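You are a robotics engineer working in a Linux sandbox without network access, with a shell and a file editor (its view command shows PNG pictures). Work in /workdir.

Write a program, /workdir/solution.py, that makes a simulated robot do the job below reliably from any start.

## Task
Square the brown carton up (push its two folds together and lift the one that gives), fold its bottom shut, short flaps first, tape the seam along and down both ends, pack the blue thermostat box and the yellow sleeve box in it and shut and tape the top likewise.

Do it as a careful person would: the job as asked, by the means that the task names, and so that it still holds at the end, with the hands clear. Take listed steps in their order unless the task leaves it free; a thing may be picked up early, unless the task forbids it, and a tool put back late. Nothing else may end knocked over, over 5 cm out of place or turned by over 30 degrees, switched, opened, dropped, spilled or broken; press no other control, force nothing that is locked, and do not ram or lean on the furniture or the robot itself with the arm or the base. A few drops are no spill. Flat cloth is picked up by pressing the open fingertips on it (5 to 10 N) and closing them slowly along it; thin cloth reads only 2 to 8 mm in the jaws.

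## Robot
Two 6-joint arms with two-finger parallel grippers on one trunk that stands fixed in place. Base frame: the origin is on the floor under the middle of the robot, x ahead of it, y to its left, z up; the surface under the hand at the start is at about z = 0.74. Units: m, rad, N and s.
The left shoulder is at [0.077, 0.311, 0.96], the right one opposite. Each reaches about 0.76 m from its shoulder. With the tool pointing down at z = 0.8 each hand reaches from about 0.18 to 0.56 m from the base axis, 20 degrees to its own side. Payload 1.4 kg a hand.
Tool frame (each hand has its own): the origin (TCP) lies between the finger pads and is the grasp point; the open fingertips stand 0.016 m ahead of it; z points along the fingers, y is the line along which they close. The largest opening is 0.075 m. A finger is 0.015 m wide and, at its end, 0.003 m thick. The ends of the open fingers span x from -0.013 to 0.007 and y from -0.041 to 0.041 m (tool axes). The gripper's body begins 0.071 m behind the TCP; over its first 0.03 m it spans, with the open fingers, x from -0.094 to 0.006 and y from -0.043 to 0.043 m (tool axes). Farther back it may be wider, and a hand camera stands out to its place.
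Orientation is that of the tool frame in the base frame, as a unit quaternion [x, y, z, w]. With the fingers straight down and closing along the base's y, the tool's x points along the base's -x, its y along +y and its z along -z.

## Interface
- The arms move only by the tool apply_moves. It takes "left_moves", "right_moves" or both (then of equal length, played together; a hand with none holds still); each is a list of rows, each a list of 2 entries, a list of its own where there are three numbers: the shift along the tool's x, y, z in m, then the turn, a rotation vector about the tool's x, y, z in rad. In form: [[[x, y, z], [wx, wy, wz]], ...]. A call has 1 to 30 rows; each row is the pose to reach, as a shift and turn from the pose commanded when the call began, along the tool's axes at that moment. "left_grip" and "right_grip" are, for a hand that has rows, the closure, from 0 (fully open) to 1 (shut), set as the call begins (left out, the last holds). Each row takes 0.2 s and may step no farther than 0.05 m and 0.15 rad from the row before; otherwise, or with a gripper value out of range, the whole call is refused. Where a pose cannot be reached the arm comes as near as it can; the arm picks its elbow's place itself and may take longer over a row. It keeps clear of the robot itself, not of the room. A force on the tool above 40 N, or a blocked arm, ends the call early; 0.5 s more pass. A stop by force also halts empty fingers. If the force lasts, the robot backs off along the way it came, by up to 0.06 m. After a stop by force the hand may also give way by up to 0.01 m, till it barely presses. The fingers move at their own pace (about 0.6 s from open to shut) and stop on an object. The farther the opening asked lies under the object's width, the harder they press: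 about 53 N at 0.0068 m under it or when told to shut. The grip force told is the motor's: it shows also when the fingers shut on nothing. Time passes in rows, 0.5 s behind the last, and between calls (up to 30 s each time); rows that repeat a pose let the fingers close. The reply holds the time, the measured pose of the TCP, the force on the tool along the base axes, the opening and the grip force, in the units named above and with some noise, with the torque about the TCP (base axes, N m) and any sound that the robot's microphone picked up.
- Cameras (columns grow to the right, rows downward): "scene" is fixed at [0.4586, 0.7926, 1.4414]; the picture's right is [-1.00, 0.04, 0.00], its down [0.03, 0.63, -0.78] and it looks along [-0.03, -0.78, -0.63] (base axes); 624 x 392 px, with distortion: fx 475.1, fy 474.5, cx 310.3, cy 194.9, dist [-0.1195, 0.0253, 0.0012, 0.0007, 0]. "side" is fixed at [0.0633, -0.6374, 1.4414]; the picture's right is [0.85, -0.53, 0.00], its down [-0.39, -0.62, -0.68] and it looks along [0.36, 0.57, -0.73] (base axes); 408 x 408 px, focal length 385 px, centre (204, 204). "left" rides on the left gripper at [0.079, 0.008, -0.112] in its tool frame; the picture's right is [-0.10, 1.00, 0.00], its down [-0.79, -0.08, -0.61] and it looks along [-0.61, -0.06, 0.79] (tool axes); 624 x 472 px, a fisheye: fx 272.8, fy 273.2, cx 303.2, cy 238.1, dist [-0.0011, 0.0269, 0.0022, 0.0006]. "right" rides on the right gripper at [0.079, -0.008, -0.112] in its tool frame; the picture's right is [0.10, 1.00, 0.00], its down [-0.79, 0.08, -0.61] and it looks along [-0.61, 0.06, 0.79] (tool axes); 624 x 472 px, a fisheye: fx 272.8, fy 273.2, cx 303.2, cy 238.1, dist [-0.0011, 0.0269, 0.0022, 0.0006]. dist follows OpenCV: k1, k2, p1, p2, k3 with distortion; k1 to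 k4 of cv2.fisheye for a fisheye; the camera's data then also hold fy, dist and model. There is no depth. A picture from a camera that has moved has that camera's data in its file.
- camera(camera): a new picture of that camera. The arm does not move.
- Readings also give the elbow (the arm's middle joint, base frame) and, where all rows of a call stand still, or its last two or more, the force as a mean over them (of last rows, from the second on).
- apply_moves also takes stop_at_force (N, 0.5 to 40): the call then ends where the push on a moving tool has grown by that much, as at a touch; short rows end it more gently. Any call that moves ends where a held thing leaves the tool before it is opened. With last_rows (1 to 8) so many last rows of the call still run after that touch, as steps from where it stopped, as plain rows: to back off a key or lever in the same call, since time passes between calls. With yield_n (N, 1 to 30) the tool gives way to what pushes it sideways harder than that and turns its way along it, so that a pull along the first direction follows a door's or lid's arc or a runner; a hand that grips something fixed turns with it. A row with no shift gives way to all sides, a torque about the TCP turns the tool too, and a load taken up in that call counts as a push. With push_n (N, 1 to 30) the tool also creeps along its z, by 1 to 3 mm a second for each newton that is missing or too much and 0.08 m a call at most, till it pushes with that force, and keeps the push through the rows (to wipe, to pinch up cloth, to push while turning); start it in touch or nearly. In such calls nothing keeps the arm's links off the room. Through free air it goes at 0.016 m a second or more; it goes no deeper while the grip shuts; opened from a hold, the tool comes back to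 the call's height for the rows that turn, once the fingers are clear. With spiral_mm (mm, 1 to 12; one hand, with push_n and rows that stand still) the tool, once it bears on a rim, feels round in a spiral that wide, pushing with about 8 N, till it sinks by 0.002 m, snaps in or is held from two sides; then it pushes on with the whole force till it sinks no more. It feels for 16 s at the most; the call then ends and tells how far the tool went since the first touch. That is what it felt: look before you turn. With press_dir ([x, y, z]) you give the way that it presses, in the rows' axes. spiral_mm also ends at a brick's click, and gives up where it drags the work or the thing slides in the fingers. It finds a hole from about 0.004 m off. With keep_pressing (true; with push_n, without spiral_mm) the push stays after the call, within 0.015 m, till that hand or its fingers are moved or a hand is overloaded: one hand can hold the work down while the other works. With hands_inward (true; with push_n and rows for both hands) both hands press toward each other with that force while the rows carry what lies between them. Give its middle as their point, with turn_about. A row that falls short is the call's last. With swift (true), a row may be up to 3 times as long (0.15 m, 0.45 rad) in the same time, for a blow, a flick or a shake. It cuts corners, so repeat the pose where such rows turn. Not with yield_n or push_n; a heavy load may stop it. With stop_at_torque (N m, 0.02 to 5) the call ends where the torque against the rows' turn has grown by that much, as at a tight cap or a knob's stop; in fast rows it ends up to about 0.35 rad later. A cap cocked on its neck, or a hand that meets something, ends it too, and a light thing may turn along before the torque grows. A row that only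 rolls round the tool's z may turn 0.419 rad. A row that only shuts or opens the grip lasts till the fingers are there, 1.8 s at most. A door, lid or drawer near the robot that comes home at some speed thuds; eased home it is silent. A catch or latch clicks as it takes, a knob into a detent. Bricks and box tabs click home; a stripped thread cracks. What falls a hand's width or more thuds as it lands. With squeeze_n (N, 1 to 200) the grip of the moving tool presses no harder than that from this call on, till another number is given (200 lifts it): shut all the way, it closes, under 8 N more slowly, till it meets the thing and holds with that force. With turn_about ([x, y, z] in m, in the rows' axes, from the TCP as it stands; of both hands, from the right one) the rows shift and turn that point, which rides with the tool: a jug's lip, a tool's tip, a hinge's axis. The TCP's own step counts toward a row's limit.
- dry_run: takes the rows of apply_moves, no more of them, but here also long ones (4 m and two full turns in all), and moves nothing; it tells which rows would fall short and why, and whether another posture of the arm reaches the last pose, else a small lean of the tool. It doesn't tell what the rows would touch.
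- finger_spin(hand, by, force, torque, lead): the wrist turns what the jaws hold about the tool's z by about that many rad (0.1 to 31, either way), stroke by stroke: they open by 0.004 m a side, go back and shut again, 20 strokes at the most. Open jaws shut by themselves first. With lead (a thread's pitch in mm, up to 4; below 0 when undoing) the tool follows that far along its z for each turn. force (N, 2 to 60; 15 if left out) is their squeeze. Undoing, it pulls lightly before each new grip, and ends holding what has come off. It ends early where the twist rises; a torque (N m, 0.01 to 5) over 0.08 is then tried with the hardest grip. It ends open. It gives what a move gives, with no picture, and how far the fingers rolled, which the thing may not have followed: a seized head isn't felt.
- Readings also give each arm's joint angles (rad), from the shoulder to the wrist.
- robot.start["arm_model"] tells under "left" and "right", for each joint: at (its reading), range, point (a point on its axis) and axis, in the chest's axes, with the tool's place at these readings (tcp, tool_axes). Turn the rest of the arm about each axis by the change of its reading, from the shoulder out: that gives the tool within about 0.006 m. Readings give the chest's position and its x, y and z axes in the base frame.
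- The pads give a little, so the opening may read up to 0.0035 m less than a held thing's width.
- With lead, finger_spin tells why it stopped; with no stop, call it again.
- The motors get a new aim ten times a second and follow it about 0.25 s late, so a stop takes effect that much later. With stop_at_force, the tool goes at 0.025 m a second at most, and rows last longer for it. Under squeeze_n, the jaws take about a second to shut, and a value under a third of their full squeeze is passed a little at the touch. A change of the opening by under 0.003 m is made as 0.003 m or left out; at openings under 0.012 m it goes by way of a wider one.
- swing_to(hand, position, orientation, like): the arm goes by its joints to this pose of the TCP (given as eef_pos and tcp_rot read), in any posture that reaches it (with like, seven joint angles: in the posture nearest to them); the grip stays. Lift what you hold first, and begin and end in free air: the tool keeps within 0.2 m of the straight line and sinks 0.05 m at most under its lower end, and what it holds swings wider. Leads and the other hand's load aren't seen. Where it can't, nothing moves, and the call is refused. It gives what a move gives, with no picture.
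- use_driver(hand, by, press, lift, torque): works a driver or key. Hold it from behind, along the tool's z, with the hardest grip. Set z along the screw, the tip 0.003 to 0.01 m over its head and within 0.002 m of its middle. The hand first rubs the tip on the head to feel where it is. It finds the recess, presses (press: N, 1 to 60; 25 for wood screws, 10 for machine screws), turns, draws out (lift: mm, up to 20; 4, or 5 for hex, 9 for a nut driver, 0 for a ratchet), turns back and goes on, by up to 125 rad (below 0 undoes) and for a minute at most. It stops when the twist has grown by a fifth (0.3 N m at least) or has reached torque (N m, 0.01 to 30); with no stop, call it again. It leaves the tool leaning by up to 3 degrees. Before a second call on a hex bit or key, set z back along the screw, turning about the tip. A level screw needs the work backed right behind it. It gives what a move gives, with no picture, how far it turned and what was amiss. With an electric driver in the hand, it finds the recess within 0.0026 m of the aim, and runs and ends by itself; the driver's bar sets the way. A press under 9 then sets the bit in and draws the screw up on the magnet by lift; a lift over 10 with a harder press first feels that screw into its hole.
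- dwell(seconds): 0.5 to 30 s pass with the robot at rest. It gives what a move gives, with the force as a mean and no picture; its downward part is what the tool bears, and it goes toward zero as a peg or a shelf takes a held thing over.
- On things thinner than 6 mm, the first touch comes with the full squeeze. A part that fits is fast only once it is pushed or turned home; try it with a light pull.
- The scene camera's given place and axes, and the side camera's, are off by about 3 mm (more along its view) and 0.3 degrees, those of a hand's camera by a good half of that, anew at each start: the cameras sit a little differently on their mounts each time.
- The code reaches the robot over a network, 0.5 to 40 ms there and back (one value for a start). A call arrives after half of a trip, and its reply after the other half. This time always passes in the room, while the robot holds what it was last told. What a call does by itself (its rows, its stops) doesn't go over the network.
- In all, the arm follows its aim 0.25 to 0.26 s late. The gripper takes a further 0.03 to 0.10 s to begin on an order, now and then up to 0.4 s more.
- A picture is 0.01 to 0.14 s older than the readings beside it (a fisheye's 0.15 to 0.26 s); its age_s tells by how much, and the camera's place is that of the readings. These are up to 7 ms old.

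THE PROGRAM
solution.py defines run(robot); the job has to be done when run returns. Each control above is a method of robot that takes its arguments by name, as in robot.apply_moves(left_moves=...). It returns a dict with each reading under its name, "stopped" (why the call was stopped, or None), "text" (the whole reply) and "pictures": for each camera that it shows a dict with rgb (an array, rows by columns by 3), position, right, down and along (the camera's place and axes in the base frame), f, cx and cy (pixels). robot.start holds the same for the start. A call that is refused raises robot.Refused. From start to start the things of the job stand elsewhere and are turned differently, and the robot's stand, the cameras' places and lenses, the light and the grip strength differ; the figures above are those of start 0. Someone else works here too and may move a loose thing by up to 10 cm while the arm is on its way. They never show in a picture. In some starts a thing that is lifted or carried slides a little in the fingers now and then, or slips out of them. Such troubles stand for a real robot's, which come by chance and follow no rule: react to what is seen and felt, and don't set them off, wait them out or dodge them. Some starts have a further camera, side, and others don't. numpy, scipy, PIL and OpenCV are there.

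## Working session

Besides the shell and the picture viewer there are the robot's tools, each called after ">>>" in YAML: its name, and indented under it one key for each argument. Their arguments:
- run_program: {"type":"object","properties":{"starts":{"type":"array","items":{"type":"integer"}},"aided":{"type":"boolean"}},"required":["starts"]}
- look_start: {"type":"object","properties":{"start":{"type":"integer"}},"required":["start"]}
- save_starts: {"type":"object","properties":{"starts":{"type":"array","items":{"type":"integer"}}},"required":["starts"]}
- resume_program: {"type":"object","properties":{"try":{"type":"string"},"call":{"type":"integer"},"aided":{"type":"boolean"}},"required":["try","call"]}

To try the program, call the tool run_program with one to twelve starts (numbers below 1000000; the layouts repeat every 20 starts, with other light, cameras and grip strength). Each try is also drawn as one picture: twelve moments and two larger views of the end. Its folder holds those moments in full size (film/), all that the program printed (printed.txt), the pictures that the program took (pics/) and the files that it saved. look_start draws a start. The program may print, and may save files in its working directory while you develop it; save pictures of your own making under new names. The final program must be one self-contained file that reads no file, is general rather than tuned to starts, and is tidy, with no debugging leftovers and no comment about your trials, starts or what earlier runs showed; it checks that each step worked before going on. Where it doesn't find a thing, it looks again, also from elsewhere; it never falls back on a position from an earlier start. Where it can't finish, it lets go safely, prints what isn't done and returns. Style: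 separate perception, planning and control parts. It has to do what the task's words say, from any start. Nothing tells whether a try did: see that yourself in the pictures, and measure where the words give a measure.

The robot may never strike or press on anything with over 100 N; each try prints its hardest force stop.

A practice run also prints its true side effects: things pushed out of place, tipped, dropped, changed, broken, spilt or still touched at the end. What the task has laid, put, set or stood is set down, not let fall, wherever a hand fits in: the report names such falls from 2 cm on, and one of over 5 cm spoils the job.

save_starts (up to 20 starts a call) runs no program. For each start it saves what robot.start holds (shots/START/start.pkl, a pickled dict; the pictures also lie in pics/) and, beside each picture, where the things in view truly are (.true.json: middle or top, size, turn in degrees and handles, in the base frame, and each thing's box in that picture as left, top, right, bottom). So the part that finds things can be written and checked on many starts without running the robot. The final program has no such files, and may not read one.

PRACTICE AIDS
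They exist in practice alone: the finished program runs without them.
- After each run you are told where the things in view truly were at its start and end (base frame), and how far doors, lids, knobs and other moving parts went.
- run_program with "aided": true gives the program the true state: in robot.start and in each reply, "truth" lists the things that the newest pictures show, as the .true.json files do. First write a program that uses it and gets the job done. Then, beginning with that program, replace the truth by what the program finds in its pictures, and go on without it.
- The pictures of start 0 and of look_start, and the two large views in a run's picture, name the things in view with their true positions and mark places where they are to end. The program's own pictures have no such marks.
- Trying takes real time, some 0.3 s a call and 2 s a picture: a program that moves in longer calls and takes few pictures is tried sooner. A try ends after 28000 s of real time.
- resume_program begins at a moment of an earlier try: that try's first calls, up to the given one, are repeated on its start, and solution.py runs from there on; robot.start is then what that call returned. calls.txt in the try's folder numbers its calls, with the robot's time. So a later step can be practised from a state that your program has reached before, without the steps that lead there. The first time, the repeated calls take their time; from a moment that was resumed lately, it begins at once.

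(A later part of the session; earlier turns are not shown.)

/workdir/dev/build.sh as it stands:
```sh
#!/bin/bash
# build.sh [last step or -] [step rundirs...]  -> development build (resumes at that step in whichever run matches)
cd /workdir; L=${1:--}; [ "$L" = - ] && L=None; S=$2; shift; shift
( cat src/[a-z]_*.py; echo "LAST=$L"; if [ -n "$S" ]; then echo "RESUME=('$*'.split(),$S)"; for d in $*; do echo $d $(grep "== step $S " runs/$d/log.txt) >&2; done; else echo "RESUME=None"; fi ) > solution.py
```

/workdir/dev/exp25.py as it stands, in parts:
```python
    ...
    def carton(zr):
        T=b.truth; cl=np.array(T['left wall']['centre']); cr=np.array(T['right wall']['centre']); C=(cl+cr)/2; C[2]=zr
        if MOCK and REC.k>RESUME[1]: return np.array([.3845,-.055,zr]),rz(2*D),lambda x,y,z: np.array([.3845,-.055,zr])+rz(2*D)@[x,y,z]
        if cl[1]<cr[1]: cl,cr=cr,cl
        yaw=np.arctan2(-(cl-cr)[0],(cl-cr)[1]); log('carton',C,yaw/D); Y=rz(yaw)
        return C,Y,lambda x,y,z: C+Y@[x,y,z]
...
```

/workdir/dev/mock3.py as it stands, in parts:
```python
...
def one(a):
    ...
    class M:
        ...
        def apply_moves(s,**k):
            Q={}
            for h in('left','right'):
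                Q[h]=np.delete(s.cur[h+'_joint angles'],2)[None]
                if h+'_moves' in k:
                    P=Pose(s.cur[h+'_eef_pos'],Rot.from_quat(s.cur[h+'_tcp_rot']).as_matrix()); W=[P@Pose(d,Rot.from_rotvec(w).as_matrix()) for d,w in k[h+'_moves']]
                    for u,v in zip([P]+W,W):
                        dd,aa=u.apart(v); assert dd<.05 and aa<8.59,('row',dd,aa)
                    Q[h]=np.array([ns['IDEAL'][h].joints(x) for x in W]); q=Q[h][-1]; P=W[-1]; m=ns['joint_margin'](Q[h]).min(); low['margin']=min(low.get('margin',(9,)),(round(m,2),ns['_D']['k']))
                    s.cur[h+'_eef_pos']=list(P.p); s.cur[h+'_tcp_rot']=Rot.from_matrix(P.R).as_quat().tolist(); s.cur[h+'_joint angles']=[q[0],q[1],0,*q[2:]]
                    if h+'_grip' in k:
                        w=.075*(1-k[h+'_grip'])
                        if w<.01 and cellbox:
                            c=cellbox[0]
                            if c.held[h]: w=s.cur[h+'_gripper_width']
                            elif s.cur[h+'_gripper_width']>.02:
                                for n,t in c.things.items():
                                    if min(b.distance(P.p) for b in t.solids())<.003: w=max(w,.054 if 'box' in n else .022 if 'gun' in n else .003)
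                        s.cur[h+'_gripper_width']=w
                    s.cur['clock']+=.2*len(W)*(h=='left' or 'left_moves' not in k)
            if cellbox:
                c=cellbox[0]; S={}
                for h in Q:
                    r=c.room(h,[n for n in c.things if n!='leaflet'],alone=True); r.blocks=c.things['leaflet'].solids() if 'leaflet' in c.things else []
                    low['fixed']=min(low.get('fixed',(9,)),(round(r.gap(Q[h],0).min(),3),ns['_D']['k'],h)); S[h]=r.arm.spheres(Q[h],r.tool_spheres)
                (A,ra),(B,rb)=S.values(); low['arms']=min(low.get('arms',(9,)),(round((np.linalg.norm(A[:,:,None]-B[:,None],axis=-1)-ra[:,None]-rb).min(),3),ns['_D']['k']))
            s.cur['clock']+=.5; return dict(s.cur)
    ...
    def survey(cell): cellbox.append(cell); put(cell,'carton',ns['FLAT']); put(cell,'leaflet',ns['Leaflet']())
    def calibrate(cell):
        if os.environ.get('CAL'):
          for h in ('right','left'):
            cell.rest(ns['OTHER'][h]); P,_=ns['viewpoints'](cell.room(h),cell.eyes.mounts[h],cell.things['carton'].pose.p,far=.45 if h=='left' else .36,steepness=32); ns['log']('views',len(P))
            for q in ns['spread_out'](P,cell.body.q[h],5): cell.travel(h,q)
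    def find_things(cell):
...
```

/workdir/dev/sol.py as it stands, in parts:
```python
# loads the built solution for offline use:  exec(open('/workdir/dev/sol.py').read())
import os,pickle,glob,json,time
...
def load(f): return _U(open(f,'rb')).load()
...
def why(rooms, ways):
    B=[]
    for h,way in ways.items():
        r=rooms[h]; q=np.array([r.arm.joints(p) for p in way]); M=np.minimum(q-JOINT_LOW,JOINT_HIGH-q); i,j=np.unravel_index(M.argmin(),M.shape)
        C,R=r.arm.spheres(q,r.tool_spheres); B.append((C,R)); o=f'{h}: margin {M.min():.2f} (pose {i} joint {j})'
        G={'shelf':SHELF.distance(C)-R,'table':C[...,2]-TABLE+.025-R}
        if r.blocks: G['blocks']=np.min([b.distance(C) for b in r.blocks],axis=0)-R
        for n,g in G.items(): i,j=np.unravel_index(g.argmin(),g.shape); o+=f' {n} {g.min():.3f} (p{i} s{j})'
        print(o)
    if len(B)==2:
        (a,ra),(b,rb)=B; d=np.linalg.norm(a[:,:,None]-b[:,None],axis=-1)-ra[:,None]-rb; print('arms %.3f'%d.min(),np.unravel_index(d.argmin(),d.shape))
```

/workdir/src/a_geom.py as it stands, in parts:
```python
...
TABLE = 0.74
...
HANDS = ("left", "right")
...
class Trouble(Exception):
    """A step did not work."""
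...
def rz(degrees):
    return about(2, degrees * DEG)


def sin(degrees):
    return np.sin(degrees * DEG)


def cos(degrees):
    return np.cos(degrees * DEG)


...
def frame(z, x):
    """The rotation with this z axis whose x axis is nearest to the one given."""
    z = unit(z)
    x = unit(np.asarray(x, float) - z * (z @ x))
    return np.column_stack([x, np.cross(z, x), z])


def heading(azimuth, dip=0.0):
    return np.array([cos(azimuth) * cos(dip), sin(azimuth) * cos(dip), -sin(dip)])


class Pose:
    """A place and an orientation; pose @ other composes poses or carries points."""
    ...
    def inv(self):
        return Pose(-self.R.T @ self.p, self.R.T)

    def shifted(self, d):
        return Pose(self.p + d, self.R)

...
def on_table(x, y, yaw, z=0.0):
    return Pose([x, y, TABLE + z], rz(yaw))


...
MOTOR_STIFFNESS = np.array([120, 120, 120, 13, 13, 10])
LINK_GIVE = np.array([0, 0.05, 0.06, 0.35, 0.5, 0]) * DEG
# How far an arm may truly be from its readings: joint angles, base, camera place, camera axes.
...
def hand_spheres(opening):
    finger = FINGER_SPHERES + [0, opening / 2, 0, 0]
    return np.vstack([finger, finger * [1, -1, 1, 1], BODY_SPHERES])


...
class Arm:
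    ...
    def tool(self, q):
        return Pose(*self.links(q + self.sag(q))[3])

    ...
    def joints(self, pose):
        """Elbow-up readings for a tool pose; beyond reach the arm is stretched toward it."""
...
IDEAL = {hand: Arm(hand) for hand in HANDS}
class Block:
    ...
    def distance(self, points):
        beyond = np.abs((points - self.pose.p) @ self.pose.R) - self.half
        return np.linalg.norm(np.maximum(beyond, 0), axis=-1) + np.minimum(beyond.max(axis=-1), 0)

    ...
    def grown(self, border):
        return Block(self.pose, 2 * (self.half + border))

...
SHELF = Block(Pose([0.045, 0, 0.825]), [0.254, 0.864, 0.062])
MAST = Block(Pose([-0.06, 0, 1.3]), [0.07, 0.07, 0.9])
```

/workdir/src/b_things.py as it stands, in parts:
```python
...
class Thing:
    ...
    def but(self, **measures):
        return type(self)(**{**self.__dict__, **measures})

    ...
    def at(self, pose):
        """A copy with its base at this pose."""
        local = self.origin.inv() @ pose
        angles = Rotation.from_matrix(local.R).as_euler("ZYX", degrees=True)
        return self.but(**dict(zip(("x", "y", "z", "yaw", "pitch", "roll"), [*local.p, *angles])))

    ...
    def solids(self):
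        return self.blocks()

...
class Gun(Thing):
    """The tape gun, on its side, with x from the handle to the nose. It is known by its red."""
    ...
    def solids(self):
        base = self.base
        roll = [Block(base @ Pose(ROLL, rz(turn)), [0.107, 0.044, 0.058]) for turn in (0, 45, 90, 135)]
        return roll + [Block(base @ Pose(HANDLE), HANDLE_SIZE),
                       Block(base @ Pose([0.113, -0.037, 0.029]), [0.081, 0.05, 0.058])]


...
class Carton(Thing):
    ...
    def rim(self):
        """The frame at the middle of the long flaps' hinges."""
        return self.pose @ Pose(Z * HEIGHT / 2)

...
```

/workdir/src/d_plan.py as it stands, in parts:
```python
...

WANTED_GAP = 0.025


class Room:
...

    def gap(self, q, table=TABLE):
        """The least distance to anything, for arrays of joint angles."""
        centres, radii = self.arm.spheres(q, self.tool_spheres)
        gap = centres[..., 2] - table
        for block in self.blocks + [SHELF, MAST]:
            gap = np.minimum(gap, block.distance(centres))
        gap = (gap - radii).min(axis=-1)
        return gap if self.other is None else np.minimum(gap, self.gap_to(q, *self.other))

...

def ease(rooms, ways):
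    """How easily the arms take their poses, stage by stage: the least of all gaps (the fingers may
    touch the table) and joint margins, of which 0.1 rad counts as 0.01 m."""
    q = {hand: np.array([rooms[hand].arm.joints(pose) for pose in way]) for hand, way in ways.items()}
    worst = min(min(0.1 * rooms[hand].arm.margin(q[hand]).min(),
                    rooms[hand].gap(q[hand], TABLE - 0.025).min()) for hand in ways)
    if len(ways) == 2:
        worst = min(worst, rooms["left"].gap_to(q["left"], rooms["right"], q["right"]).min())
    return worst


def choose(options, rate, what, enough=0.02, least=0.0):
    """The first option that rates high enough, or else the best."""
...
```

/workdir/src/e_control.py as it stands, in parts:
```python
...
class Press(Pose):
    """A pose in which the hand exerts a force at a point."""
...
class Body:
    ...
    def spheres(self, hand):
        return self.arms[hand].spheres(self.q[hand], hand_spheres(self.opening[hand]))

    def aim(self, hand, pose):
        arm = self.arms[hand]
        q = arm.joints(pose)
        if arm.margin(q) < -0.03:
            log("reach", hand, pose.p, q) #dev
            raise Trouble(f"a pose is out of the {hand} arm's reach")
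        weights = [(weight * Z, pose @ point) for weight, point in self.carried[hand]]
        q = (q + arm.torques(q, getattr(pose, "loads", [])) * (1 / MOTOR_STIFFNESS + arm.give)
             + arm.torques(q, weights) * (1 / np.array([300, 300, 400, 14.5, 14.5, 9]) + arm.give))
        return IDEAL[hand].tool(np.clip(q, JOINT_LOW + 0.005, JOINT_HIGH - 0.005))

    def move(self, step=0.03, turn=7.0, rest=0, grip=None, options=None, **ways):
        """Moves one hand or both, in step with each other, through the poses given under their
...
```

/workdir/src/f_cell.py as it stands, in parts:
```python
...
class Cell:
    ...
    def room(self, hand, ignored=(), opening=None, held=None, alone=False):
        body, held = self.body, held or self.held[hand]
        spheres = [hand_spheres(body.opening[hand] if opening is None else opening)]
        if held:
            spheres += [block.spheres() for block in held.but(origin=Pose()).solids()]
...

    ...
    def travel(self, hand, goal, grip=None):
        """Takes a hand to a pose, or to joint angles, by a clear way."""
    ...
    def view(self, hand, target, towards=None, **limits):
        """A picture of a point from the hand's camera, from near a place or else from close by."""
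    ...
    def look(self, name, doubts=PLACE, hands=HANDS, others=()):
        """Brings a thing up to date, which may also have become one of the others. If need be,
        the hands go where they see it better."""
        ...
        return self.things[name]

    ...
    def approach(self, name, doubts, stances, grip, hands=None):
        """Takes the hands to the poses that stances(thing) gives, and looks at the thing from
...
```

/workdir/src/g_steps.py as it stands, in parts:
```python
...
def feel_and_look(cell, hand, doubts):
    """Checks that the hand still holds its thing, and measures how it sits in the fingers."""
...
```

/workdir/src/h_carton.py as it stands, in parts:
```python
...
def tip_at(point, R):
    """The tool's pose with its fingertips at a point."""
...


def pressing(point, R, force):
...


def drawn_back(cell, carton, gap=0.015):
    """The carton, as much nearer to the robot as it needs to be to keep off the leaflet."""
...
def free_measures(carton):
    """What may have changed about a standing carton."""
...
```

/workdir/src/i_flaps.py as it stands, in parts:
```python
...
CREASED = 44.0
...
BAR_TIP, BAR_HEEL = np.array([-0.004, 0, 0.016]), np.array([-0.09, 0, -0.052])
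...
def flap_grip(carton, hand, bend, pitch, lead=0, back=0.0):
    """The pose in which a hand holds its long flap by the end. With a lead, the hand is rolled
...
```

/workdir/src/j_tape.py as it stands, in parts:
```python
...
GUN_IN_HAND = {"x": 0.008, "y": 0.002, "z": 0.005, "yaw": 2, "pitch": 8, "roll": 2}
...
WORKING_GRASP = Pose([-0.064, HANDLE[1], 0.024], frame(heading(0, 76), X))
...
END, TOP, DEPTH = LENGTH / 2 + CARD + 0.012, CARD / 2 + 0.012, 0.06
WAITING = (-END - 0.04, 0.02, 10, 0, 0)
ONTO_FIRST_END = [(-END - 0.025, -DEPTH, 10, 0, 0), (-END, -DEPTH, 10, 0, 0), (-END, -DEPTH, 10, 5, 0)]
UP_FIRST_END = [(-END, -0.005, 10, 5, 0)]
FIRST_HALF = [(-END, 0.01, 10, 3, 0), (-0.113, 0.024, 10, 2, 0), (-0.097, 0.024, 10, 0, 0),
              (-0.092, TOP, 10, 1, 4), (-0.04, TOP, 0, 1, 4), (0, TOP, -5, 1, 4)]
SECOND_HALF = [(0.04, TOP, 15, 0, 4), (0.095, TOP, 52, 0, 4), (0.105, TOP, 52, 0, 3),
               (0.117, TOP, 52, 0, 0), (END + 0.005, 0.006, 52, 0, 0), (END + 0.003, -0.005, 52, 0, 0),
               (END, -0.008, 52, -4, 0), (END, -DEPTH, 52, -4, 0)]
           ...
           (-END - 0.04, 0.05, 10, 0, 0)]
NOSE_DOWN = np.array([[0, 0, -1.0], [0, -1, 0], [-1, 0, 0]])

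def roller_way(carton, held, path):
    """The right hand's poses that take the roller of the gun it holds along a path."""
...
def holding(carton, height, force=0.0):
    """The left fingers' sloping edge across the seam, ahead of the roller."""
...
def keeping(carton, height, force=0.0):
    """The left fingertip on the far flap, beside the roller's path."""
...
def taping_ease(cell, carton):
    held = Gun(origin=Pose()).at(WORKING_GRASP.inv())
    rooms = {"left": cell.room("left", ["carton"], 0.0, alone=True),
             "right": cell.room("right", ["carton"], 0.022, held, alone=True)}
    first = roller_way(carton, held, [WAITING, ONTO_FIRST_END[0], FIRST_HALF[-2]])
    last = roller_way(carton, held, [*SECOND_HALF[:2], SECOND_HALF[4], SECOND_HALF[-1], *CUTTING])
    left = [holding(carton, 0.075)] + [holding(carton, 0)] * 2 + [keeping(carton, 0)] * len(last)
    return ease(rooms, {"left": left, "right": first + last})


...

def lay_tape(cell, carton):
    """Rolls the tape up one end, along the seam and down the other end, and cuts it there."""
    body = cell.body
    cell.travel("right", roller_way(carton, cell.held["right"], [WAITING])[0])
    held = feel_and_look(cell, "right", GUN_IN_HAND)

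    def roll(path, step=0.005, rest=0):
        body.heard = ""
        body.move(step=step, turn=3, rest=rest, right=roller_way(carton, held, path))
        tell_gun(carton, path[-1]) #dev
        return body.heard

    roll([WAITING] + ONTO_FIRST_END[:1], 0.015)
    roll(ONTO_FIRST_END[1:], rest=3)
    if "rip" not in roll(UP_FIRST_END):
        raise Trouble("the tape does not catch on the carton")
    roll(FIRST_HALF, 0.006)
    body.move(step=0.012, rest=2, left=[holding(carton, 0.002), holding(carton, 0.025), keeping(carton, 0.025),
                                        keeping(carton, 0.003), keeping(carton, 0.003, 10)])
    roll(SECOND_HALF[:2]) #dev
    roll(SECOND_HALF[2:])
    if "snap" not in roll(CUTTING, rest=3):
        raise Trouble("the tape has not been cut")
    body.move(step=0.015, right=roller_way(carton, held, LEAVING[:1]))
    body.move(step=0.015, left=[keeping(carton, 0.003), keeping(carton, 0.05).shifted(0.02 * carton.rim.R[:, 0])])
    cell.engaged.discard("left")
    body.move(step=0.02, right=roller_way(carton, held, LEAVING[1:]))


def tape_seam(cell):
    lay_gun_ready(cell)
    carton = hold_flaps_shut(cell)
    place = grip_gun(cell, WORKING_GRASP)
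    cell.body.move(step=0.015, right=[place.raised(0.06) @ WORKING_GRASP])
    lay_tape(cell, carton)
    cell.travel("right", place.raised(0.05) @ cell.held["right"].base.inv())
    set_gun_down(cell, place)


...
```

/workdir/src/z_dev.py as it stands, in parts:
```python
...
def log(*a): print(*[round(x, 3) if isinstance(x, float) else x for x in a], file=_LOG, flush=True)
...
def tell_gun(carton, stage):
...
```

```bash
cd /workdir && python3 - <<'E'
import re
p='src/d_plan.py'; s=open(p).read()
old=s[s.index('    def gap(self, q, table=TABLE):'):s.index('def ease(')]
new='''    def true_and_reckoned(self, q):
        """The arm's spheres as it truly stands with what it holds, and as the robot reckons them."""
        return (self.arm.spheres(q, self.tool_spheres),
                IDEAL[self.arm.hand].spheres(q, self.tool_spheres[:len(hand_spheres(0))]))

    def gap(self, q, table=TABLE):
        """The least distance to anything, for arrays of joint angles."""
        true, reckoned = own = self.true_and_reckoned(q)
        gaps = [(true[0][..., 2] - true[1]).min(axis=-1) - table]
        for (centres, radii), blocks in ((true, self.blocks + [SHELF]), (reckoned, [SHELF, MAST_ZONE])):
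            gaps += [(block.distance(centres) - radii).min(axis=-1) for block in blocks]
        if self.other:
            gaps.append(gap_between(own, self.other[0].true_and_reckoned(self.other[1])))
        return np.min(gaps, axis=0)

    def gap_to(self, q, other, other_q):
        return gap_between(self.true_and_reckoned(q), other.true_and_reckoned(other_q))


def gap_between(one_arm, other_arm):
    gaps = []
    for (a, a_radii), (b, b_radii) in zip(one_arm, other_arm):
        squares = ((a ** 2).sum(axis=-1)[..., None] + (b ** 2).sum(axis=-1)[..., None, :]
                   - 2 * a @ np.swapaxes(b, -1, -2))
        apart = np.sqrt(np.maximum(squares, 0)) - a_radii[:, None] - b_radii
        gaps.append(apart.min(axis=(-1, -2)))
    return np.minimum(*gaps)


'''
s=s.replace(old,new).replace('WANTED_GAP = 0.025\n','WANTED_GAP = 0.025\nMAST_ZONE = MAST.grown(0.018)\n')
open(p,'w').write(s)
p='src/e_control.py'; s=open(p).read()
s=s.replace("(1 / np.array([300, 300, 400, 14.5, 14.5, 9]) + arm.give)","(1 / CARRYING_STIFFNESS + arm.give)")
open(p,'w').write(s)
p='src/a_geom.py'; s=open(p).read()
s=s.replace("LINK_GIVE =","CARRYING_STIFFNESS = np.array([300, 300, 400, 14.5, 14.5, 9])\nLINK_GIVE =",1)
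open(p,'w').write(s)
p='dev/mock3.py'; s=open(p).read()
s=s.replace("if min(b.distance(P.p) for b in t.solids())<.003","if min(b.distance(c.body.arms[h].tool(q).p) for b in t.solids())<.004")
s=s.replace("    def calibrate(cell):\n","""    def calibrate(cell):
        if os.environ.get('ERR'):
          rng=np.random.default_rng([int(os.environ['ERR']),int(a)])
          for h in ('right','left'): cell.body.arms[h]=ns['Arm'](h,ns['ARM_DOUBTS']*np.clip(rng.normal(size=15),-2,2)); ns['log']('cal',h,cell.body.arms[h].offsets*57.3)
""")
open(p,'w').write(s)
p='dev/sol.py'; s=open(p).read()
s=s.replace("        if r.blocks: G","        Ci,Ri=r.true_and_reckoned(q)[1]; G['mastI']=MAST_ZONE.distance(Ci)-Ri; G['shelfI']=SHELF.distance(Ci)-Ri\n        if r.blocks: G")
open(p,'w').write(s)
p='src/j_tape.py'; s=open(p).read()
old=s[s.index('SECOND_HALF = '):s.index('NOSE_DOWN = ')]
new='''SECOND_HALF = [(0.04, TOP, 15, 0, 4), (0.095, TOP, 49, 0, 4), (0.105, TOP, 49, 0, 3),
               (0.117, TOP, 49, 0, 0), (END + 0.005, 0.006, 49, 0, 0), (END + 0.003, -0.005, 49, 0, 0),
               (END, -0.008, 49, -4, 0), (END, -DEPTH, 49, -4, 0)]
CUTTING = [(END, -DEPTH, 31, -4, 0)]
LEAVING = [(END + 0.02, -0.04, 31, 0, 0), (END + 0.025, 0.035, 28, 0, 0)]
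'''
s=s.replace(old,new)
s=s.replace("*SECOND_HALF[:2], SECOND_HALF[4], SECOND_HALF[-1], *CUTTING])","*SECOND_HALF[:2], SECOND_HALF[4], SECOND_HALF[-1], *CUTTING, *LEAVING])")
open(p,'w').write(s)
E
dev/build.sh - && dev/sp <<'E'
cell=load('/workdir/runs/058_start19/step9.pkl')[0]
c0=cell.things['carton'].but(near=CREASED,far=CREASED)
cell.things.pop('leaflet')
for under in (0,90):
  R=[]
  for spot in product(np.arange(0.44,0.33,-0.015),np.arange(-0.22,-0.03,0.02),range(22,55,4)):
    there=c0.but(under=under).at(on_table(*spot)); R.append((taping_ease(cell,there),*spot))
  R=np.array(R)
  for x in np.unique(R[:,1]): 
    r=R[R[:,1]==x]; print(under,r[np.argsort(-r[:,0])[:3]].ravel())
E
```

```text
0 [-0.002  0.335 -0.16  30.    -0.002  0.335 -0.18  30.    -0.005  0.335 -0.08  34.   ]
0 [-0.    0.35 -0.18 34.   -0.    0.35 -0.16 34.   -0.    0.35 -0.14 34.  ]
0 [ 0.003  0.365 -0.1   38.     0.003  0.365 -0.18  38.     0.003  0.365 -0.16  38.   ]
0 [ 0.008  0.38  -0.14  38.     0.007  0.38  -0.08  42.     0.007  0.38  -0.14  42.   ]
0 [ 0.014  0.395 -0.12  42.     0.013  0.395 -0.06  46.     0.013  0.395 -0.08  46.   ]
0 [ 0.02   0.41  -0.04  50.     0.017  0.41  -0.08  46.     0.014  0.41  -0.06  50.   ]
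0 [ 0.016  0.425 -0.06  50.     0.016  0.425 -0.04  50.     0.014  0.425 -0.1   46.   ]
0 [ 0.017  0.44  -0.06  50.     0.013  0.44  -0.04  54.     0.012  0.44  -0.08  50.   ]
90 [ 0.003  0.335 -0.12  30.     0.     0.335 -0.14  30.    -0.002  0.335 -0.22  30.   ]
90 [ 0.009  0.35  -0.2   30.     0.006  0.35  -0.1   34.     0.005  0.35  -0.16  30.   ]
90 [ 0.015  0.365 -0.18  34.     0.015  0.365 -0.16  34.     0.015  0.365 -0.14  34.   ]
90 [ 0.018  0.38  -0.14  38.     0.018  0.38  -0.12  38.     0.017  0.38  -0.1   38.   ]
90 [ 0.021  0.395 -0.08  42.     0.021  0.395 -0.1   42.     0.02   0.395 -0.14  38.   ]
90 [ 0.021  0.41  -0.1   42.     0.021  0.41  -0.06  46.     0.02   0.41  -0.04  50.   ]
90 [ 0.021  0.425 -0.06  46.     0.021  0.425 -0.04  50.     0.02   0.425 -0.08  46.   ]
90 [ 0.021  0.44  -0.04  50.     0.021  0.44  -0.08  46.     0.02   0.44  -0.06  46.   ]
```

```bash
cd /workdir && cat >> dev/sol.py <<'E'

def tape_why(cell,carton):
    held = Gun(origin=Pose()).at(WORKING_GRASP.inv())
    rooms = {"left": cell.room("left", ["carton"], 0.0, alone=True), "right": cell.room("right", ["carton"], 0.022, held, alone=True)}
    first = roller_way(carton, held, [WAITING, ONTO_FIRST_END[0], FIRST_HALF[-2]])
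    last = roller_way(carton, held, [*SECOND_HALF[:2], SECOND_HALF[4], SECOND_HALF[-1], *CUTTING, *LEAVING])
    left = [holding(carton, 0.075)] + [holding(carton, 0)] * 2 + [keeping(carton, 0)] * len(last)
    why(rooms, {"left": left, "right": first + last})
    q={h:np.array([rooms[h].arm.joints(p) for p in w]) for h,w in {"left": left, "right": first + last}.items()}
    print('  between',rooms['left'].gap_to(q['left'],rooms['right'],q['right']))
E
dev/sp <<'E'
cell=load('/workdir/runs/058_start19/step9.pkl')[0]
c0=cell.things['carton'].but(near=CREASED,far=CREASED)
cell.things.pop('leaflet')
for under,spot in ((0,(.365,-.16,38)),(0,(.38,-.14,38)),(0,(.395,-.12,42)),(0,(.41,-.08,46)),(90,(.38,-.12,38)),(90,(.41,-.1,42))):
    print(under,spot); tape_why(cell,c0.but(under=under).at(on_table(*spot)))
E
```

```text
0 (0.365, -0.16, 38)
left: margin 0.13 (pose 0 joint 3) shelf 0.097 (p3 s0) table 0.203 (p1 s24) mastI 0.175 (p1 s7) shelfI 0.095 (p3 s0) blocks 0.202 (p3 s31)
right: margin 0.42 (pose 5 joint 4) shelf 0.076 (p6 s108) table 0.129 (p6 s115) mastI 0.003 (p5 s40) shelfI 0.101 (p3 s0) blocks 0.203 (p1 s118)
arms 0.022 (3, 44, 59)
  between [0.122 0.107 0.047 0.022 0.024 0.027 0.04  0.028 0.038 0.041]
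0 (0.38, -0.14, 38)
left: margin 0.08 (pose 3 joint 3) shelf 0.096 (p3 s0) table 0.203 (p1 s24) mastI 0.184 (p1 s2) shelfI 0.094 (p3 s0) blocks 0.189 (p3 s31)
right: margin 0.47 (pose 5 joint 4) shelf 0.090 (p6 s108) table 0.129 (p6 s115) mastI 0.018 (p5 s40) shelfI 0.104 (p3 s0) blocks 0.196 (p6 s107)
arms 0.014 (5, 7, 93)
  between [0.122 0.107 0.046 0.022 0.024 0.014 0.038 0.028 0.038 0.041]
0 (0.395, -0.12, 42)
left: margin 0.14 (pose 3 joint 3) shelf 0.098 (p3 s0) table 0.203 (p1 s24) mastI 0.189 (p1 s2) shelfI 0.097 (p3 s0) blocks 0.175 (p3 s31)
right: margin 0.55 (pose 5 joint 4) shelf 0.097 (p6 s108) table 0.130 (p6 s115) mastI 0.022 (p5 s40) shelfI 0.106 (p3 s0) blocks 0.185 (p6 s107)
arms 0.019 (5, 7, 93)
  between [0.12  0.105 0.046 0.022 0.024 0.019 0.04  0.028 0.038 0.041]
0 (0.41, -0.08, 46)
left: margin 0.19 (pose 3 joint 5) shelf 0.101 (p3 s0) table 0.202 (p1 s24) mastI 0.196 (p1 s1) shelfI 0.099 (p3 s0) blocks 0.154 (p3 s31)
right: margin 0.63 (pose 5 joint 4) shelf 0.104 (p6 s108) table 0.130 (p6 s115) mastI 0.028 (p5 s40) shelfI 0.109 (p6 s44) blocks 0.159 (p6 s107)
arms 0.017 (5, 7, 93)
  between [0.117 0.102 0.046 0.022 0.024 0.017 0.04  0.028 0.038 0.041]
90 (0.38, -0.12, 38)
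left: margin 0.24 (pose 3 joint 5) shelf 0.095 (p3 s0) table 0.129 (p1 s24) mastI 0.188 (p1 s1) shelfI 0.093 (p3 s0) blocks 0.122 (p3 s24)
right: margin 0.47 (pose 5 joint 4) shelf 0.037 (p6 s44) table 0.056 (p6 s115) mastI 0.018 (p5 s40) shelfI 0.033 (p6 s44) blocks 0.146 (p6 s71)
arms 0.021 (3, 44, 59)
  between [0.122 0.107 0.046 0.021 0.025 0.026 0.041 0.029 0.039 0.039]
90 (0.41, -0.1, 42)
left: margin 0.23 (pose 3 joint 5) shelf 0.094 (p3 s0) table 0.129 (p1 s24) mastI 0.194 (p1 s1) shelfI 0.093 (p3 s0) blocks 0.106 (p3 s31)
right: margin 0.59 (pose 5 joint 4) shelf 0.038 (p6 s44) table 0.057 (p6 s115) mastI 0.037 (p5 s40) shelfI 0.034 (p6 s44) blocks 0.134 (p6 s107)
arms 0.021 (3, 44, 59)
  between [0.12  0.104 0.046 0.021 0.024 0.028 0.041 0.028 0.038 0.04 ]
```

```bash
cd /workdir && dev/sp <<'E'
cell=load('/workdir/runs/058_start19/step9.pkl')[0]
c0=cell.things['carton'].but(near=CREASED,far=CREASED)
cell.things.pop('leaflet')
held = Gun(origin=Pose()).at(WORKING_GRASP.inv())
for arms in (dict(cell.body.arms),IDEAL):
  cell.body.arms=arms
  rooms = {"left": cell.room("left", ["carton"], 0.0, alone=True), "right": cell.room("right", ["carton"], 0.022, held, alone=True)}
  for under in (0,90):
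    print('right arm alone, under',under)
    for yaw in (10,20,30,40):
      o=''
      for y in np.arange(-.3,0,.04):
        x=.49-.01-.0786*cos(yaw)-.1086*sin(yaw)
        c=c0.but(under=under).at(on_table(x,y,yaw))
        way=roller_way(c, held, [WAITING, ONTO_FIRST_END[0], FIRST_HALF[-2],*SECOND_HALF[:2], SECOND_HALF[4], SECOND_HALF[-1], *CUTTING, *LEAVING])
        o+=' %6.3f/%6.3f'%(ease(rooms,{'right':way}),ease(rooms,{'left':[holding(c,.075),holding(c,0),keeping(c,0)]}))
      print(yaw,'%.3f'%x,o)
E
```

```text
right arm alone, under 0
10 0.384   0.036/-0.036  0.033/-0.039  0.030/-0.042  0.028/-0.046  0.026/-0.050  0.024/-0.055 -0.027/-0.060 -0.027/-0.062
20 0.369   0.036/-0.027  0.034/-0.031  0.032/-0.035  0.031/-0.039  0.030/-0.044  0.029/-0.048  0.028/-0.052  0.015/-0.039
30 0.358   0.033/-0.025  0.022/-0.025  0.021/-0.026  0.021/-0.026  0.022/-0.009  0.026/-0.004  0.015/-0.003  0.007/-0.004
40 0.350   0.026/-0.025  0.003/-0.025 -0.012/-0.025 -0.018/ 0.001 -0.018/ 0.010 -0.018/ 0.020 -0.010/ 0.023 -0.005/ 0.019
right arm alone, under 90
10 0.384   0.036/-0.025  0.033/-0.028  0.030/-0.031  0.028/-0.034  0.026/-0.037  0.024/-0.042  0.023/-0.043 -0.027/-0.046
20 0.369   0.029/-0.025  0.031/-0.025  0.032/-0.025  0.031/-0.026  0.030/-0.030  0.029/-0.034  0.028/-0.015  0.028/-0.010
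30 0.358   0.017/-0.025  0.022/-0.025  0.021/-0.025  0.021/ 0.010  0.023/ 0.017  0.013/ 0.020  0.007/ 0.021  0.006/ 0.020
40 0.350   0.012/-0.025  0.001/-0.025 -0.013/-0.007 -0.018/ 0.001 -0.018/ 0.010 -0.018/ 0.020 -0.010/ 0.030 -0.015/ 0.041
right arm alone, under 0
10 0.384   0.042/-0.031  0.038/-0.034  0.034/-0.037  0.032/-0.041  0.029/-0.045  0.028/-0.050 -0.025/-0.055 -0.025/-0.054
20 0.369   0.043/-0.025  0.040/-0.026  0.038/-0.030  0.036/-0.034  0.034/-0.039  0.033/-0.043  0.032/-0.030  0.010/-0.024
30 0.358   0.041/-0.025  0.041/-0.025  0.040/-0.025  0.040/-0.007  0.039/ 0.003  0.039/ 0.006  0.022/ 0.006  0.018/ 0.005
40 0.350   0.031/-0.025  0.021/-0.025  0.007/-0.008  0.005/-0.000  0.005/ 0.009  0.005/ 0.019  0.012/ 0.029  0.010/ 0.027
right arm alone, under 90
10 0.384   0.042/-0.025  0.038/-0.025  0.034/-0.026  0.032/-0.029  0.029/-0.032  0.028/-0.035  0.026/-0.038 -0.025/-0.041
20 0.369   0.031/-0.025  0.035/-0.025  0.035/-0.025  0.035/-0.025  0.034/-0.025  0.033/-0.009  0.032/-0.002  0.031/ 0.002
30 0.358   0.018/-0.025  0.027/-0.025  0.035/-0.001  0.035/ 0.023  0.035/ 0.028  0.023/ 0.030  0.020/ 0.030  0.019/ 0.029
40 0.350   0.006/-0.025  0.016/-0.016  0.007/-0.008  0.005/-0.000  0.005/ 0.009  0.005/ 0.019  0.007/ 0.029 -0.002/ 0.040
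```

```bash
cd /workdir && dev/sp <<'E'
cell=load('/workdir/runs/058_start19/step9.pkl')[0]
c0=cell.things['carton'].but(near=CREASED,far=CREASED)
cell.things.pop('leaflet')
held = Gun(origin=Pose()).at(WORKING_GRASP.inv())
def holding(carton, height, az):
    R, point = carton.rim.R @ frame(heading(az, 56), Z), carton.rim @ [0, 0.06, height]
    return Pose(point - R @ (BAR_TIP + BAR_HEEL) / 2, R)
def keeping(carton, az,dip,roll):
    R = carton.rim.R @ frame(heading(az, dip), Z) @ rz(roll)
    return tip_at(carton.rim @ [0.056, 0.072, 0.003], R)
for arms in (dict(cell.body.arms),):
  cell.body.arms=arms
  rooms = {"left": cell.room("left", ["carton"], 0.0, alone=True), "right": cell.room("right", ["carton"], 0.022, held, alone=True)}
  for under,x,y,yaw in ((0,.358,-.1,30),(0,.358,-.14,30),(0,.355,-.1,34),(0,.365,-.1,25),(0,.39,-.12,38),(90,.39,-.12,36)):
        c=c0.but(under=under).at(on_table(x,y,yaw))
        first=roller_way(c, held, [WAITING, ONTO_FIRST_END[0], FIRST_HALF[-2], FIRST_HALF[-1]]); last=roller_way(c, held, [*SECOND_HALF[:2], SECOND_HALF[4], SECOND_HALF[-1], *CUTTING, *LEAVING])
        print(under,x,y,yaw,'right %.3f'%ease(rooms,{'right':first+last}))
        print('  hold',[(az,round(ease(rooms,{'right':first,'left':[holding(c,.075,az)]+[holding(c,0,az)]*3}),3)) for az in (-165,-160,-150,-142,-135)])
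        K=sorted([(round(ease(rooms,{'right':last,'left':[keeping(c,*k)]*len(last)}),3),*k) for k in product(range(-175,-130,7),(44,51,58,65),(-60,-45,-30,-15,0))])[::-1]
        print('  keep',K[:5])
E
```

```text
0 0.358 -0.1 30 right 0.026
  hold [(-165, -0.006), (-160, 0.004), (-150, 0.011), (-142, 0.008), (-135, -0.006)]
  keep [(0.012, -133, 44, 0), (0.01, -133, 51, 0), (0.007, -140, 44, -15), (0.005, -133, 58, 0), (0.005, -140, 51, -15)]
0 0.358 -0.14 30 right 0.023
  hold [(-165, -0.018), (-160, -0.002), (-150, 0.012), (-142, 0.001), (-135, -0.014)]
  keep [(0.015, -140, 51, 0), (0.015, -140, 44, 0), (0.013, -140, 58, 0), (0.012, -133, 51, 0), (0.012, -133, 44, 0)]
0 0.355 -0.1 34 right 0.010
  hold [(-165, 0.005), (-160, 0.01), (-150, 0.011), (-142, -0.001), (-135, -0.016)]
  keep [(0.01, -133, 58, 0), (0.01, -133, 51, 0), (0.01, -133, 44, 0), (0.01, -140, 58, 0), (0.01, -140, 51, 0)]
0 0.365 -0.1 25 right 0.032
  hold [(-165, -0.026), (-160, -0.013), (-150, 0.009), (-142, 0.008), (-135, 0.004)]
  keep [(-0.01, -133, 44, 0), (-0.011, -133, 44, -15), (-0.013, -140, 44, -30), (-0.014, -133, 51, 0), (-0.015, -133, 51, -15)]
0 0.39 -0.12 38 right 0.028
  hold [(-165, -0.005), (-160, 0.008), (-150, 0.009), (-142, -0.008), (-135, -0.023)]
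  keep [(0.022, -147, 44, 0), (0.02, -147, 51, 0), (0.018, -140, 51, 0), (0.018, -140, 44, 0), (0.016, -154, 44, -15)]
90 0.39 -0.12 36 right 0.033
  hold [(-165, 0.009), (-160, 0.011), (-150, 0.011), (-142, -0.004), (-135, -0.018)]
  keep [(0.024, -140, 44, 0), (0.024, -147, 51, 0), (0.024, -147, 44, 0), (0.024, -154, 51, 0), (0.024, -154, 51, -15)]
```

```bash
cd /workdir && python3 - <<'E'
p='src/j_tape.py'; s=open(p).read()
old=s[s.index('def holding('):s.index('def tape_seam(')]
new='''def holding(carton, azimuth, height, force=0.0):
    """The left fingers' sloping edge across the seam, ahead of the roller."""
    R, point = carton.rim.R @ frame(heading(azimuth, 56), Z), carton.rim @ [0, 0.06, height]
    return Press(Pose(point - R @ (BAR_TIP + BAR_HEEL) / 2, R), -force * Z, point)


def keeping(carton, style, height, force=0.0):
    """The left fingertip on the far flap, beside the roller's path."""
    azimuth, dip, roll = style
    R = carton.rim.R @ frame(heading(azimuth, dip), Z) @ rz(roll)
    return pressing(carton.rim @ [0.056, 0.072, height], R, -force * Z)


def taping_styles(cell, carton):
    """How easy it is to tape a carton, and the best styles of holding and of keeping it."""
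    held = Gun(origin=Pose()).at(WORKING_GRASP.inv())
    rooms = {"left": cell.room("left", ["carton"], 0.0, alone=True),
             "right": cell.room("right", ["carton"], 0.022, held, alone=True)}
    first = roller_way(carton, held, [WAITING, ONTO_FIRST_END[0], FIRST_HALF[-2]])
    last = roller_way(carton, held, [*SECOND_HALF[:2], SECOND_HALF[4], SECOND_HALF[-1], *LEAVING])
    hold = max((ease(rooms, {"right": first, "left": [holding(carton, style, height)
                                                      for height in (0.075, 0, 0)]}), style)
               for style in (-160, -150))
    keep = max((ease(rooms, {"right": last, "left": [keeping(carton, style, 0)] * len(last)}), style)
               for style in ((-147, 54, 0), (-168, 58, -29), (-138, 54, 0)))
    return min(hold[0], keep[0]), hold[1], keep[1]


def taping_place(cell, pitch):
    carton = cell.things["carton"].but(near=CREASED, far=CREASED)
    rooms = cell.rooms("carton")

    def there(spot):
        return drawn_back(cell, carton.at(on_table(*spot)), 0.01)

    def rate(spot):
        leaving = [flap_grip(there(spot), "left", CREASED, pitch, back=back) for back in (0, 0.06)]
        return min(taping_styles(cell, there(spot))[0], ease(rooms, {"left": leaving}))

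    spots = product((0.39, 0.405, 0.375), (-0.1, -0.13, -0.07, -0.16), (38, 42, 34, 30))
    return there(choose(spots, rate, "tape the carton", 0.022)).base


def hold_flaps_shut(cell):
    body = cell.body
    doubts = {**free_measures(cell.things["carton"]), "left": 0.1, "right": 0.1}
    cell.view("right", cell.things["carton"].rim.p, cell.things["carton"].rim @ [-0.03, -0.27, 0.13])
    carton = cell.approach("carton", doubts, lambda c: {
        "left": holding(c, taping_styles(cell, c)[1], 0.085)}, 1, HANDS)
    _, hold, keep = taping_styles(cell, carton)
    log('styles', _, hold, keep) #dev
    stages = ((0.065, 0), (0.05, 2), (0.035, 6), (0.02, 10), (0.002, 13))
    body.move(step=0.008, rest=3, left=[holding(carton, hold, *stage) for stage in stages])
    cell.engaged.add("left")
    cell.things["carton"] = carton.but(near=90.0, far=90.0)
    return cell.look("carton", {**doubts, "near": 4, "far": 4}), hold, keep


def lay_tape(cell, carton, hold, keep):
    """Rolls the tape up one end, along the seam and down the other end, and cuts it there."""
    body = cell.body
    cell.travel("right", roller_way(carton, cell.held["right"], [WAITING])[0])
    held = feel_and_look(cell, "right", GUN_IN_HAND)

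    def roll(path, step=0.005, rest=0):
        body.heard = ""
        body.move(step=step, turn=3, rest=rest, right=roller_way(carton, held, path))
        tell_gun(carton, path[-1]) #dev
        return body.heard

    roll([WAITING] + ONTO_FIRST_END[:1], 0.015)
    roll(ONTO_FIRST_END[1:], rest=3)
    if "rip" not in roll(UP_FIRST_END):
        raise Trouble("the tape does not catch on the carton")
    roll(FIRST_HALF, 0.006)
    body.move(step=0.012, rest=2, left=[holding(carton, hold, height) for height in (0.002, 0.025)] + [
        keeping(carton, keep, *stage) for stage in ((0.025, 0), (0.003, 0), (0.003, 10))])
    roll(SECOND_HALF[:2])
    roll(SECOND_HALF[2:])
    if "snap" not in roll(CUTTING, rest=3):
        raise Trouble("the tape has not been cut")
    body.move(step=0.015, right=roller_way(carton, held, LEAVING))
    body.move(step=0.015, left=[keeping(carton, keep, 0.003),
                                keeping(carton, keep, 0.04).shifted(0.02 * carton.rim.R[:, 0])])
    cell.engaged.discard("left")


'''
s=s.replace(old,new)
s=s.replace("    carton = hold_flaps_shut(cell)\n","    carton, hold, keep = hold_flaps_shut(cell)\n").replace("lay_tape(cell, carton)\n","lay_tape(cell, carton, hold, keep)\n")
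open(p,'w').write(s)
E
dev/build.sh 12 8 054_start19
```

```text
054_start19 == step 8 fold_flaps at call 158 t=221 real=33
```

>>> resume_program:
  try: "054_start19"
  call: 158
  aided: true

```text
start 19: the program ran to its end; ended at 469 s after 134 calls; force stops 0; side effects: none; picture: runs/060_start19/film.png
truly, at the start (base frame, m): brown carton middle [0.4, -0.152, 0.742], turned -87.0 degrees; blue thermostat box middle [0.406, 0.105, 0.76], turned -89.0 degrees; brown carton inside top [0.356, -0.154, 0.818], turned -87.0 degrees; yellow sleeve box middle [0.52, 0.207, 0.76], turned -124.0 degrees; brown carton left bottom flap middle [0.314, -0.127, 0.748], turned to 0.0 degrees (shut 90.0, open 0.0); brown carton front bottom flap middle [0.312, -0.157, 0.742], turned to 0.0 degrees (shut 90.0, open 0.0); brown carton left wall middle [0.399, -0.122, 0.748], turned to 2.0 degrees (shut 90.0, open 0.0); brown carton back bottom flap middle [0.32, -0.306, 0.751], turned to 0.0 degrees (shut 90.0, open 0.0); brown carton left top flap middle [0.484, -0.118, 0.748], turned to 0.0 degrees (shut 90.0, open 0.0); brown carton back wall middle [0.408, -0.302, 0.751], turned to 178.0 degrees (shut 90.0, open 0.0); brown carton front top flap middle [0.489, -0.147, 0.742], turned to 0.0 degrees (shut 90.0, open 0.0); brown carton right bottom flap middle [0.325, -0.336, 0.744], turned to -0.0 degrees (shut 90.0, open 0.0); brown carton right wall middle [0.41, -0.332, 0.744], turned to 2.0 degrees (shut 90.0, open 0.0); brown carton back top flap middle [0.497, -0.297, 0.751], turned to 0.0 degrees (shut 90.0, open 0.0)
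truly, at the end (base frame, m): brown carton middle [0.677, -0.055, 0.792], turned -98.0 degrees; blue thermostat box middle [0.338, 0.203, 0.76], turned 0.0 degrees; yellow sleeve box middle [0.504, 0.204, 0.76], turned -180.0 degrees; brown carton back top flap middle [0.525, -0.034, 0.881], turned to 0.9 degrees (shut 90.0, open 0.0); brown carton right top flap middle [0.586, -0.149, 0.877], turned to 0.9 degrees (shut 90.0, open 0.0); brown carton back wall middle [0.525, -0.033, 0.792], turned to 90.4 degrees (shut 90.0, open 0.0); brown carton right wall middle [0.585, -0.15, 0.792], turned to 89.6 degrees (shut 90.0, open 0.0); brown carton left top flap middle [0.616, 0.062, 0.877], turned to -1.2 degrees (shut 90.0, open 0.0); brown carton right bottom flap middle [0.591, -0.112, 0.746], turned to 89.9 degrees (shut 90.0, open 0.0); brown carton left wall middle [0.616, 0.062, 0.792], turned to 89.6 degrees (shut 90.0, open 0.0); brown carton front top flap middle [0.677, -0.055, 0.881], turned to 0.2 degrees (shut 90.0, open 0.0); brown carton left bottom flap middle [0.611, 0.024, 0.746], turned to 89.9 degrees (shut 90.0, open 0.0); brown carton front bottom flap middle [0.639, -0.049, 0.742], turned to 90.2 degrees (shut 90.0, open 0.0); leaflet middle [0.774, -0.123, 0.873], turned -98.0 degrees
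truly, parts that move: brown carton left bottom flap turns from 90 (shut) to 0 (open) degrees: 0 at the start, 0 to 99.3 on the way, 89.9 at the end; brown carton front bottom flap turns from 90 (shut) to 0 (open) degrees: 0 at the start, -1.5 to 90.3 on the way, 90.2 at the end; brown carton left wall turns from 90 (shut) to 0 (open) degrees: 2 at the start, 2 to 89.7 on the way, 89.6 at the end; brown carton back bottom flap turns from 90 (shut) to 0 (open) degrees: 0 at the start, -2.2 to 90.3 on the way, 90.2 at the end; brown carton left top flap turns from 90 (shut) to 0 (open) degrees: 0 at the start, -1.4 to 0 on the way, -1.2 at the end; brown carton back wall turns from 90 (shut) to 0 (open) degrees: 178 at the start, 90.3 to 178 on the way, 90.4 at the end; brown carton front top flap turns from 90 (shut) to 0 (open) degrees: 0 at the start, 0 to 7.9 on the way, 0.2 at the end; brown carton right bottom flap turns from 90 (shut) to 0 (open) degrees: -0 at the start, -0 to 100.6 on the way, 89.9 at the end
failed in turn_over Trouble('the carton has not swung round')
```

```bash
cd /workdir && W=200 dev/lg 060_start19 9 '^T|^#|!!|TEXT|==|choose|roller|styles' | tail -42; W=200 dev/lg 060_start19 10 '^ \['
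```

```text
# [214] fit9 tape g q=1.00 sc3/3 ri67/67 x=0.480 y=-0.581 yaw=35 sd2.4 err [-1. -1.  0.] yaw -0.1 tilt 0 handle [-1. -1.  0.]
# [222] fit10 carton q=0.93 sc19/20 le99/107 ri25/26 x=0.384 y=-0.069 yaw=36 wall=89 sway=1 near=39 left=90 far=39 right=90 sd2.4  n[-2  0  1] f[-1 -1 -2] l[-1  0 -1] r[-3 -1 -1] | bbf=40 fbf=40 lbf=8
styles 0.01 -150 (-138, 54, 0)
# [226] fit11 carton q=0.91 sc22/22 le106/121 ri25/26 x=0.385 y=-0.064 yaw=36 wall=90 sway=-0 near=90 left=90 far=90 right=90 sd2.2  n[-1  3 -1] f[-1  4  0] l[-2  3 -1] r[-1  4 -1] | bbf=90 btf=7 fbf=
# [229] fit12 tape g q=1.00 sc0/0 ri78/78 x=0.478 y=-0.582 yaw=35 sd2.4 err [-3. -2.  0.] yaw -0.1 tilt 0 handle [-3. -1.  0.]
# [235] fit13 tape g q=0.96 ri46/48 x=0.059 y=-0.017 z=0.041 yaw=-0 pitch=-15 roll=180 sd1.5 err [ 5. -2. -2.] yaw -7.0 tilt 93 handle [ 7. -1. -3.]
T [237] (-0.1456, -0.06, 10, 0, 0) [0.324, -0.113, 0.866] -54.0 90 bbf=90 btf=7 fbf=90 lbf=90 lw=90 rbf=90 rw=90
   roller [   5. -147.  -52.] tilt [-1.  -2.3  0.8] carton [-1. -4.  1.]
T [239] (-0.1206, -0.06, 10, 5, 0) [0.324, -0.113, 0.866] -54.0 90 bbf=90 btf=7 fbf=90 lbf=90 lw=90 rbf=90 rw=90
   roller [   5. -125.  -54.] tilt [-2.2 -2.   0.8] carton [-1. -4.  1.]
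   TEXT ['heard: rip, rip']
T [241] (-0.1206, -0.005, 10, 5, 0) [0.324, -0.113, 0.866] -54.0 90 bbf=90 btf=7 fbf=90 lbf=90 lw=90 rbf=90 rw=90
   roller [   3. -124.   -3.] tilt [-1.9 -1.6  0.6] carton [-1. -4.  1.]
   TEXT ['heard: rip, rip, rip']
T [243] (0, 0.0138, -5, 1, 4) [0.324, -0.113, 0.866] -54.0 90 bbf=90 btf=7 fbf=90 lbf=90 lw=90 rbf=90 rw=90
   roller [ 8.  3. 14.] tilt [-1.2 -2.4  0.2] carton [-1. -4.  1.]
   TEXT ['heard: rip, rip']
   TEXT ['heard: rip, rip, rip']
T [247] (0.095, 0.0138, 49, 0, 4) [0.317, -0.119, 0.866] -54.0 90 bbf=90 fbf=90 ftf=8 lbf=90 lw=90 rbf=90 rw=90
   roller [-5. 88. 15.] tilt [-3.6 -0.3  0.5] carton [-10.  -3.   1.]
   TEXT ['heard: rip, rip']
T [249] (0.1206, -0.06, 49, -4, 0) [0.318, -0.119, 0.866] -53.0 90 bbf=90 fbf=90 ftf=5 lbf=90 lw=90 rbf=90 rw=90
   roller [ -2. 115. -57.] tilt [-1.8 -0.5  0.8] carton [-10.  -4.   1.]
   TEXT ['heard: snap']
T [251] (0.1206, -0.06, 31, -4, 0) [0.321, -0.121, 0.866] -53.0 90 bbf=90 fbf=90 ftf=3 lbf=90 lw=90 rbf=90 rw=90
   roller [  3. 120. -55.] tilt [-1.4 -1.3  1.1] carton [-8. -7.  1.]
   TEXT ['the left forearm leant on something, up to 7 N']
   TEXT ['the left forearm leant on something, up to 4 N']
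# [256] fit14 tape g q=0.96 ri46/48 x=0.060 y=-0.018 z=0.041 yaw=0 pitch=-14 roll=181 sd1.5 err [0. 1. 2.] yaw 0.3 tilt 1 handle [-0.  1. -1.]
# [262] fit15 tape g q=1.00 sc0/0 ri78/78 x=0.475 y=-0.586 yaw=34 sd2.3 err [-3. -2.  0.] yaw 0.1 tilt 0 handle [-3. -1.  0.]
== step 10 turn_over at call 262 t=423 real=318
choose turn the carton over  0.025
choose turn the carton over  0.031
# [267] fit16 carton q=0.78 sc19/19 le73/91 ri80/110 x=0.382 y=-0.071 yaw=37 sway=-0 sd1.7  n[-1  2 -1] f[-2  2  0] l[-2  3 -1] r[-1  3 -1] | bbf=90 fbf=90 lbf=90 lw=90 rbf=90
choose turn the carton over  0.025
choose turn the carton over  0.03
T [270] dragged [0.314, -0.062, 0.867] -90.0 90 bbf=90 fbf=90 lbf=90 lw=90 rbf=90 rw=90
T [272] top [0.39, -0.061, 0.948] -89.0 125 bbf=90 fbf=90 lbf=90 lw=90 rbf=90 rw=90
# [277] fit17 carton q=0.31 sc1/10 le17/55 ri18/52 x=0.573 y=-0.042 yaw=-6 sd6.5  f[-28   5  74] n[-29  -1  73] l[-32   2  73] r[-23   2  73] | bbf=90 fbf=90 lbf=90 lw=90 rbf=90
# [283] fit18 carton q=0.15 le17/55 ri5/74 sc4/41 si3/22 x=0.551 y=-0.052 yaw=32 sd3.1  f[-61  44  74] n[-40 -59  73] f[  0 -73  74] r[22  8 73] | bbf=90 fbf=90 lbf=90 lw=90 rbf=90
# [289] fit19 carton q=0.87 le39/44 ri50/67 le45/49 ri40/40 sc43/47 si65/79 x=0.602 y=-0.044 yaw=-8 sd1.8  f[ 0  0 74] n[ 1  0 73] l[ 1  0 73] r[ 1  0 73] | bbf=90 fbf=90 lbf=90 lw=90 rbf=90
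!! Trouble('the carton has not swung round') 
 [263] t=428 l [0.253 0.032 0.867] e[-0.  1.  1.] 0.4d F[ 2. -2. -1.] w0.000
 [264] t=435 r [ 0.435 -0.222  0.864] e[-1. -2. -1.] 0.6d F[ 5. -1. -1.] w0.000
 [268] t=440 l [ 0.271 -0.006  0.871] e[-15.  22. -27.] 8.8d F[-10.  12.   4.] w0.000 r [ 0.413 -0.197  0.864] e[ 20. -13. -10.] 7.5d F[  4. -10.   2.] w0.000
 [269] t=443 l [0.338 0.058 0.865] e[  2.  14. -15.] 5.0d F[-5.  8.  1.] w0.000 r [ 0.337 -0.18   0.864] e[  8. -13. -10.] 5.3d F[  5. -10.  -2.] w0.000
 [271] t=447 l [0.406 0.058 0.93 ] e[  0.  17. -16.] 6.9d F[-6. 11. -1.] w0.000 r [ 0.408 -0.179  0.932] e[  5. -17. -13.] 6.2d F[ -5. -10.  -2.] w0.000
 [273] t=450 l [0.406 0.057 0.876] e[ -3.  16. -11.] 5.7d F[-7. 11.  2.] w0.000 r [ 0.409 -0.179  0.874] e[  2. -17. -13.] 6.2d F[ -5. -10.   2.] w0.000
 [274] t=453 l [0.408 0.141 0.953] e[ 0.  0. -2.] 0.3d F[ 4. -0.  0.] w0.000 r [ 0.407 -0.261  0.951] e[-1. -1. -4.] 0.9d F[ 2.  0. -3.] w0.000
 [278] t=456 l [0.424 0.114 0.948] e[0. 0. 1.] 0.5d F[-5.  2. -0.] w0.000
 [280] t=460 r [ 0.445 -0.152  0.967] e[-0.  0.  1.] 0.4d F[-5. -2. -3.] w0.000
 [284] t=463 l [0.335 0.009 0.992] e[ 1. -0. -2.] 0.6d F[-0.  0. -3.] w0.000
 [286] t=467 r [ 0.341 -0.14   0.96 ] e[-0. -2. -0.] 0.5d F[4. 2. 2.] w0.000
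```

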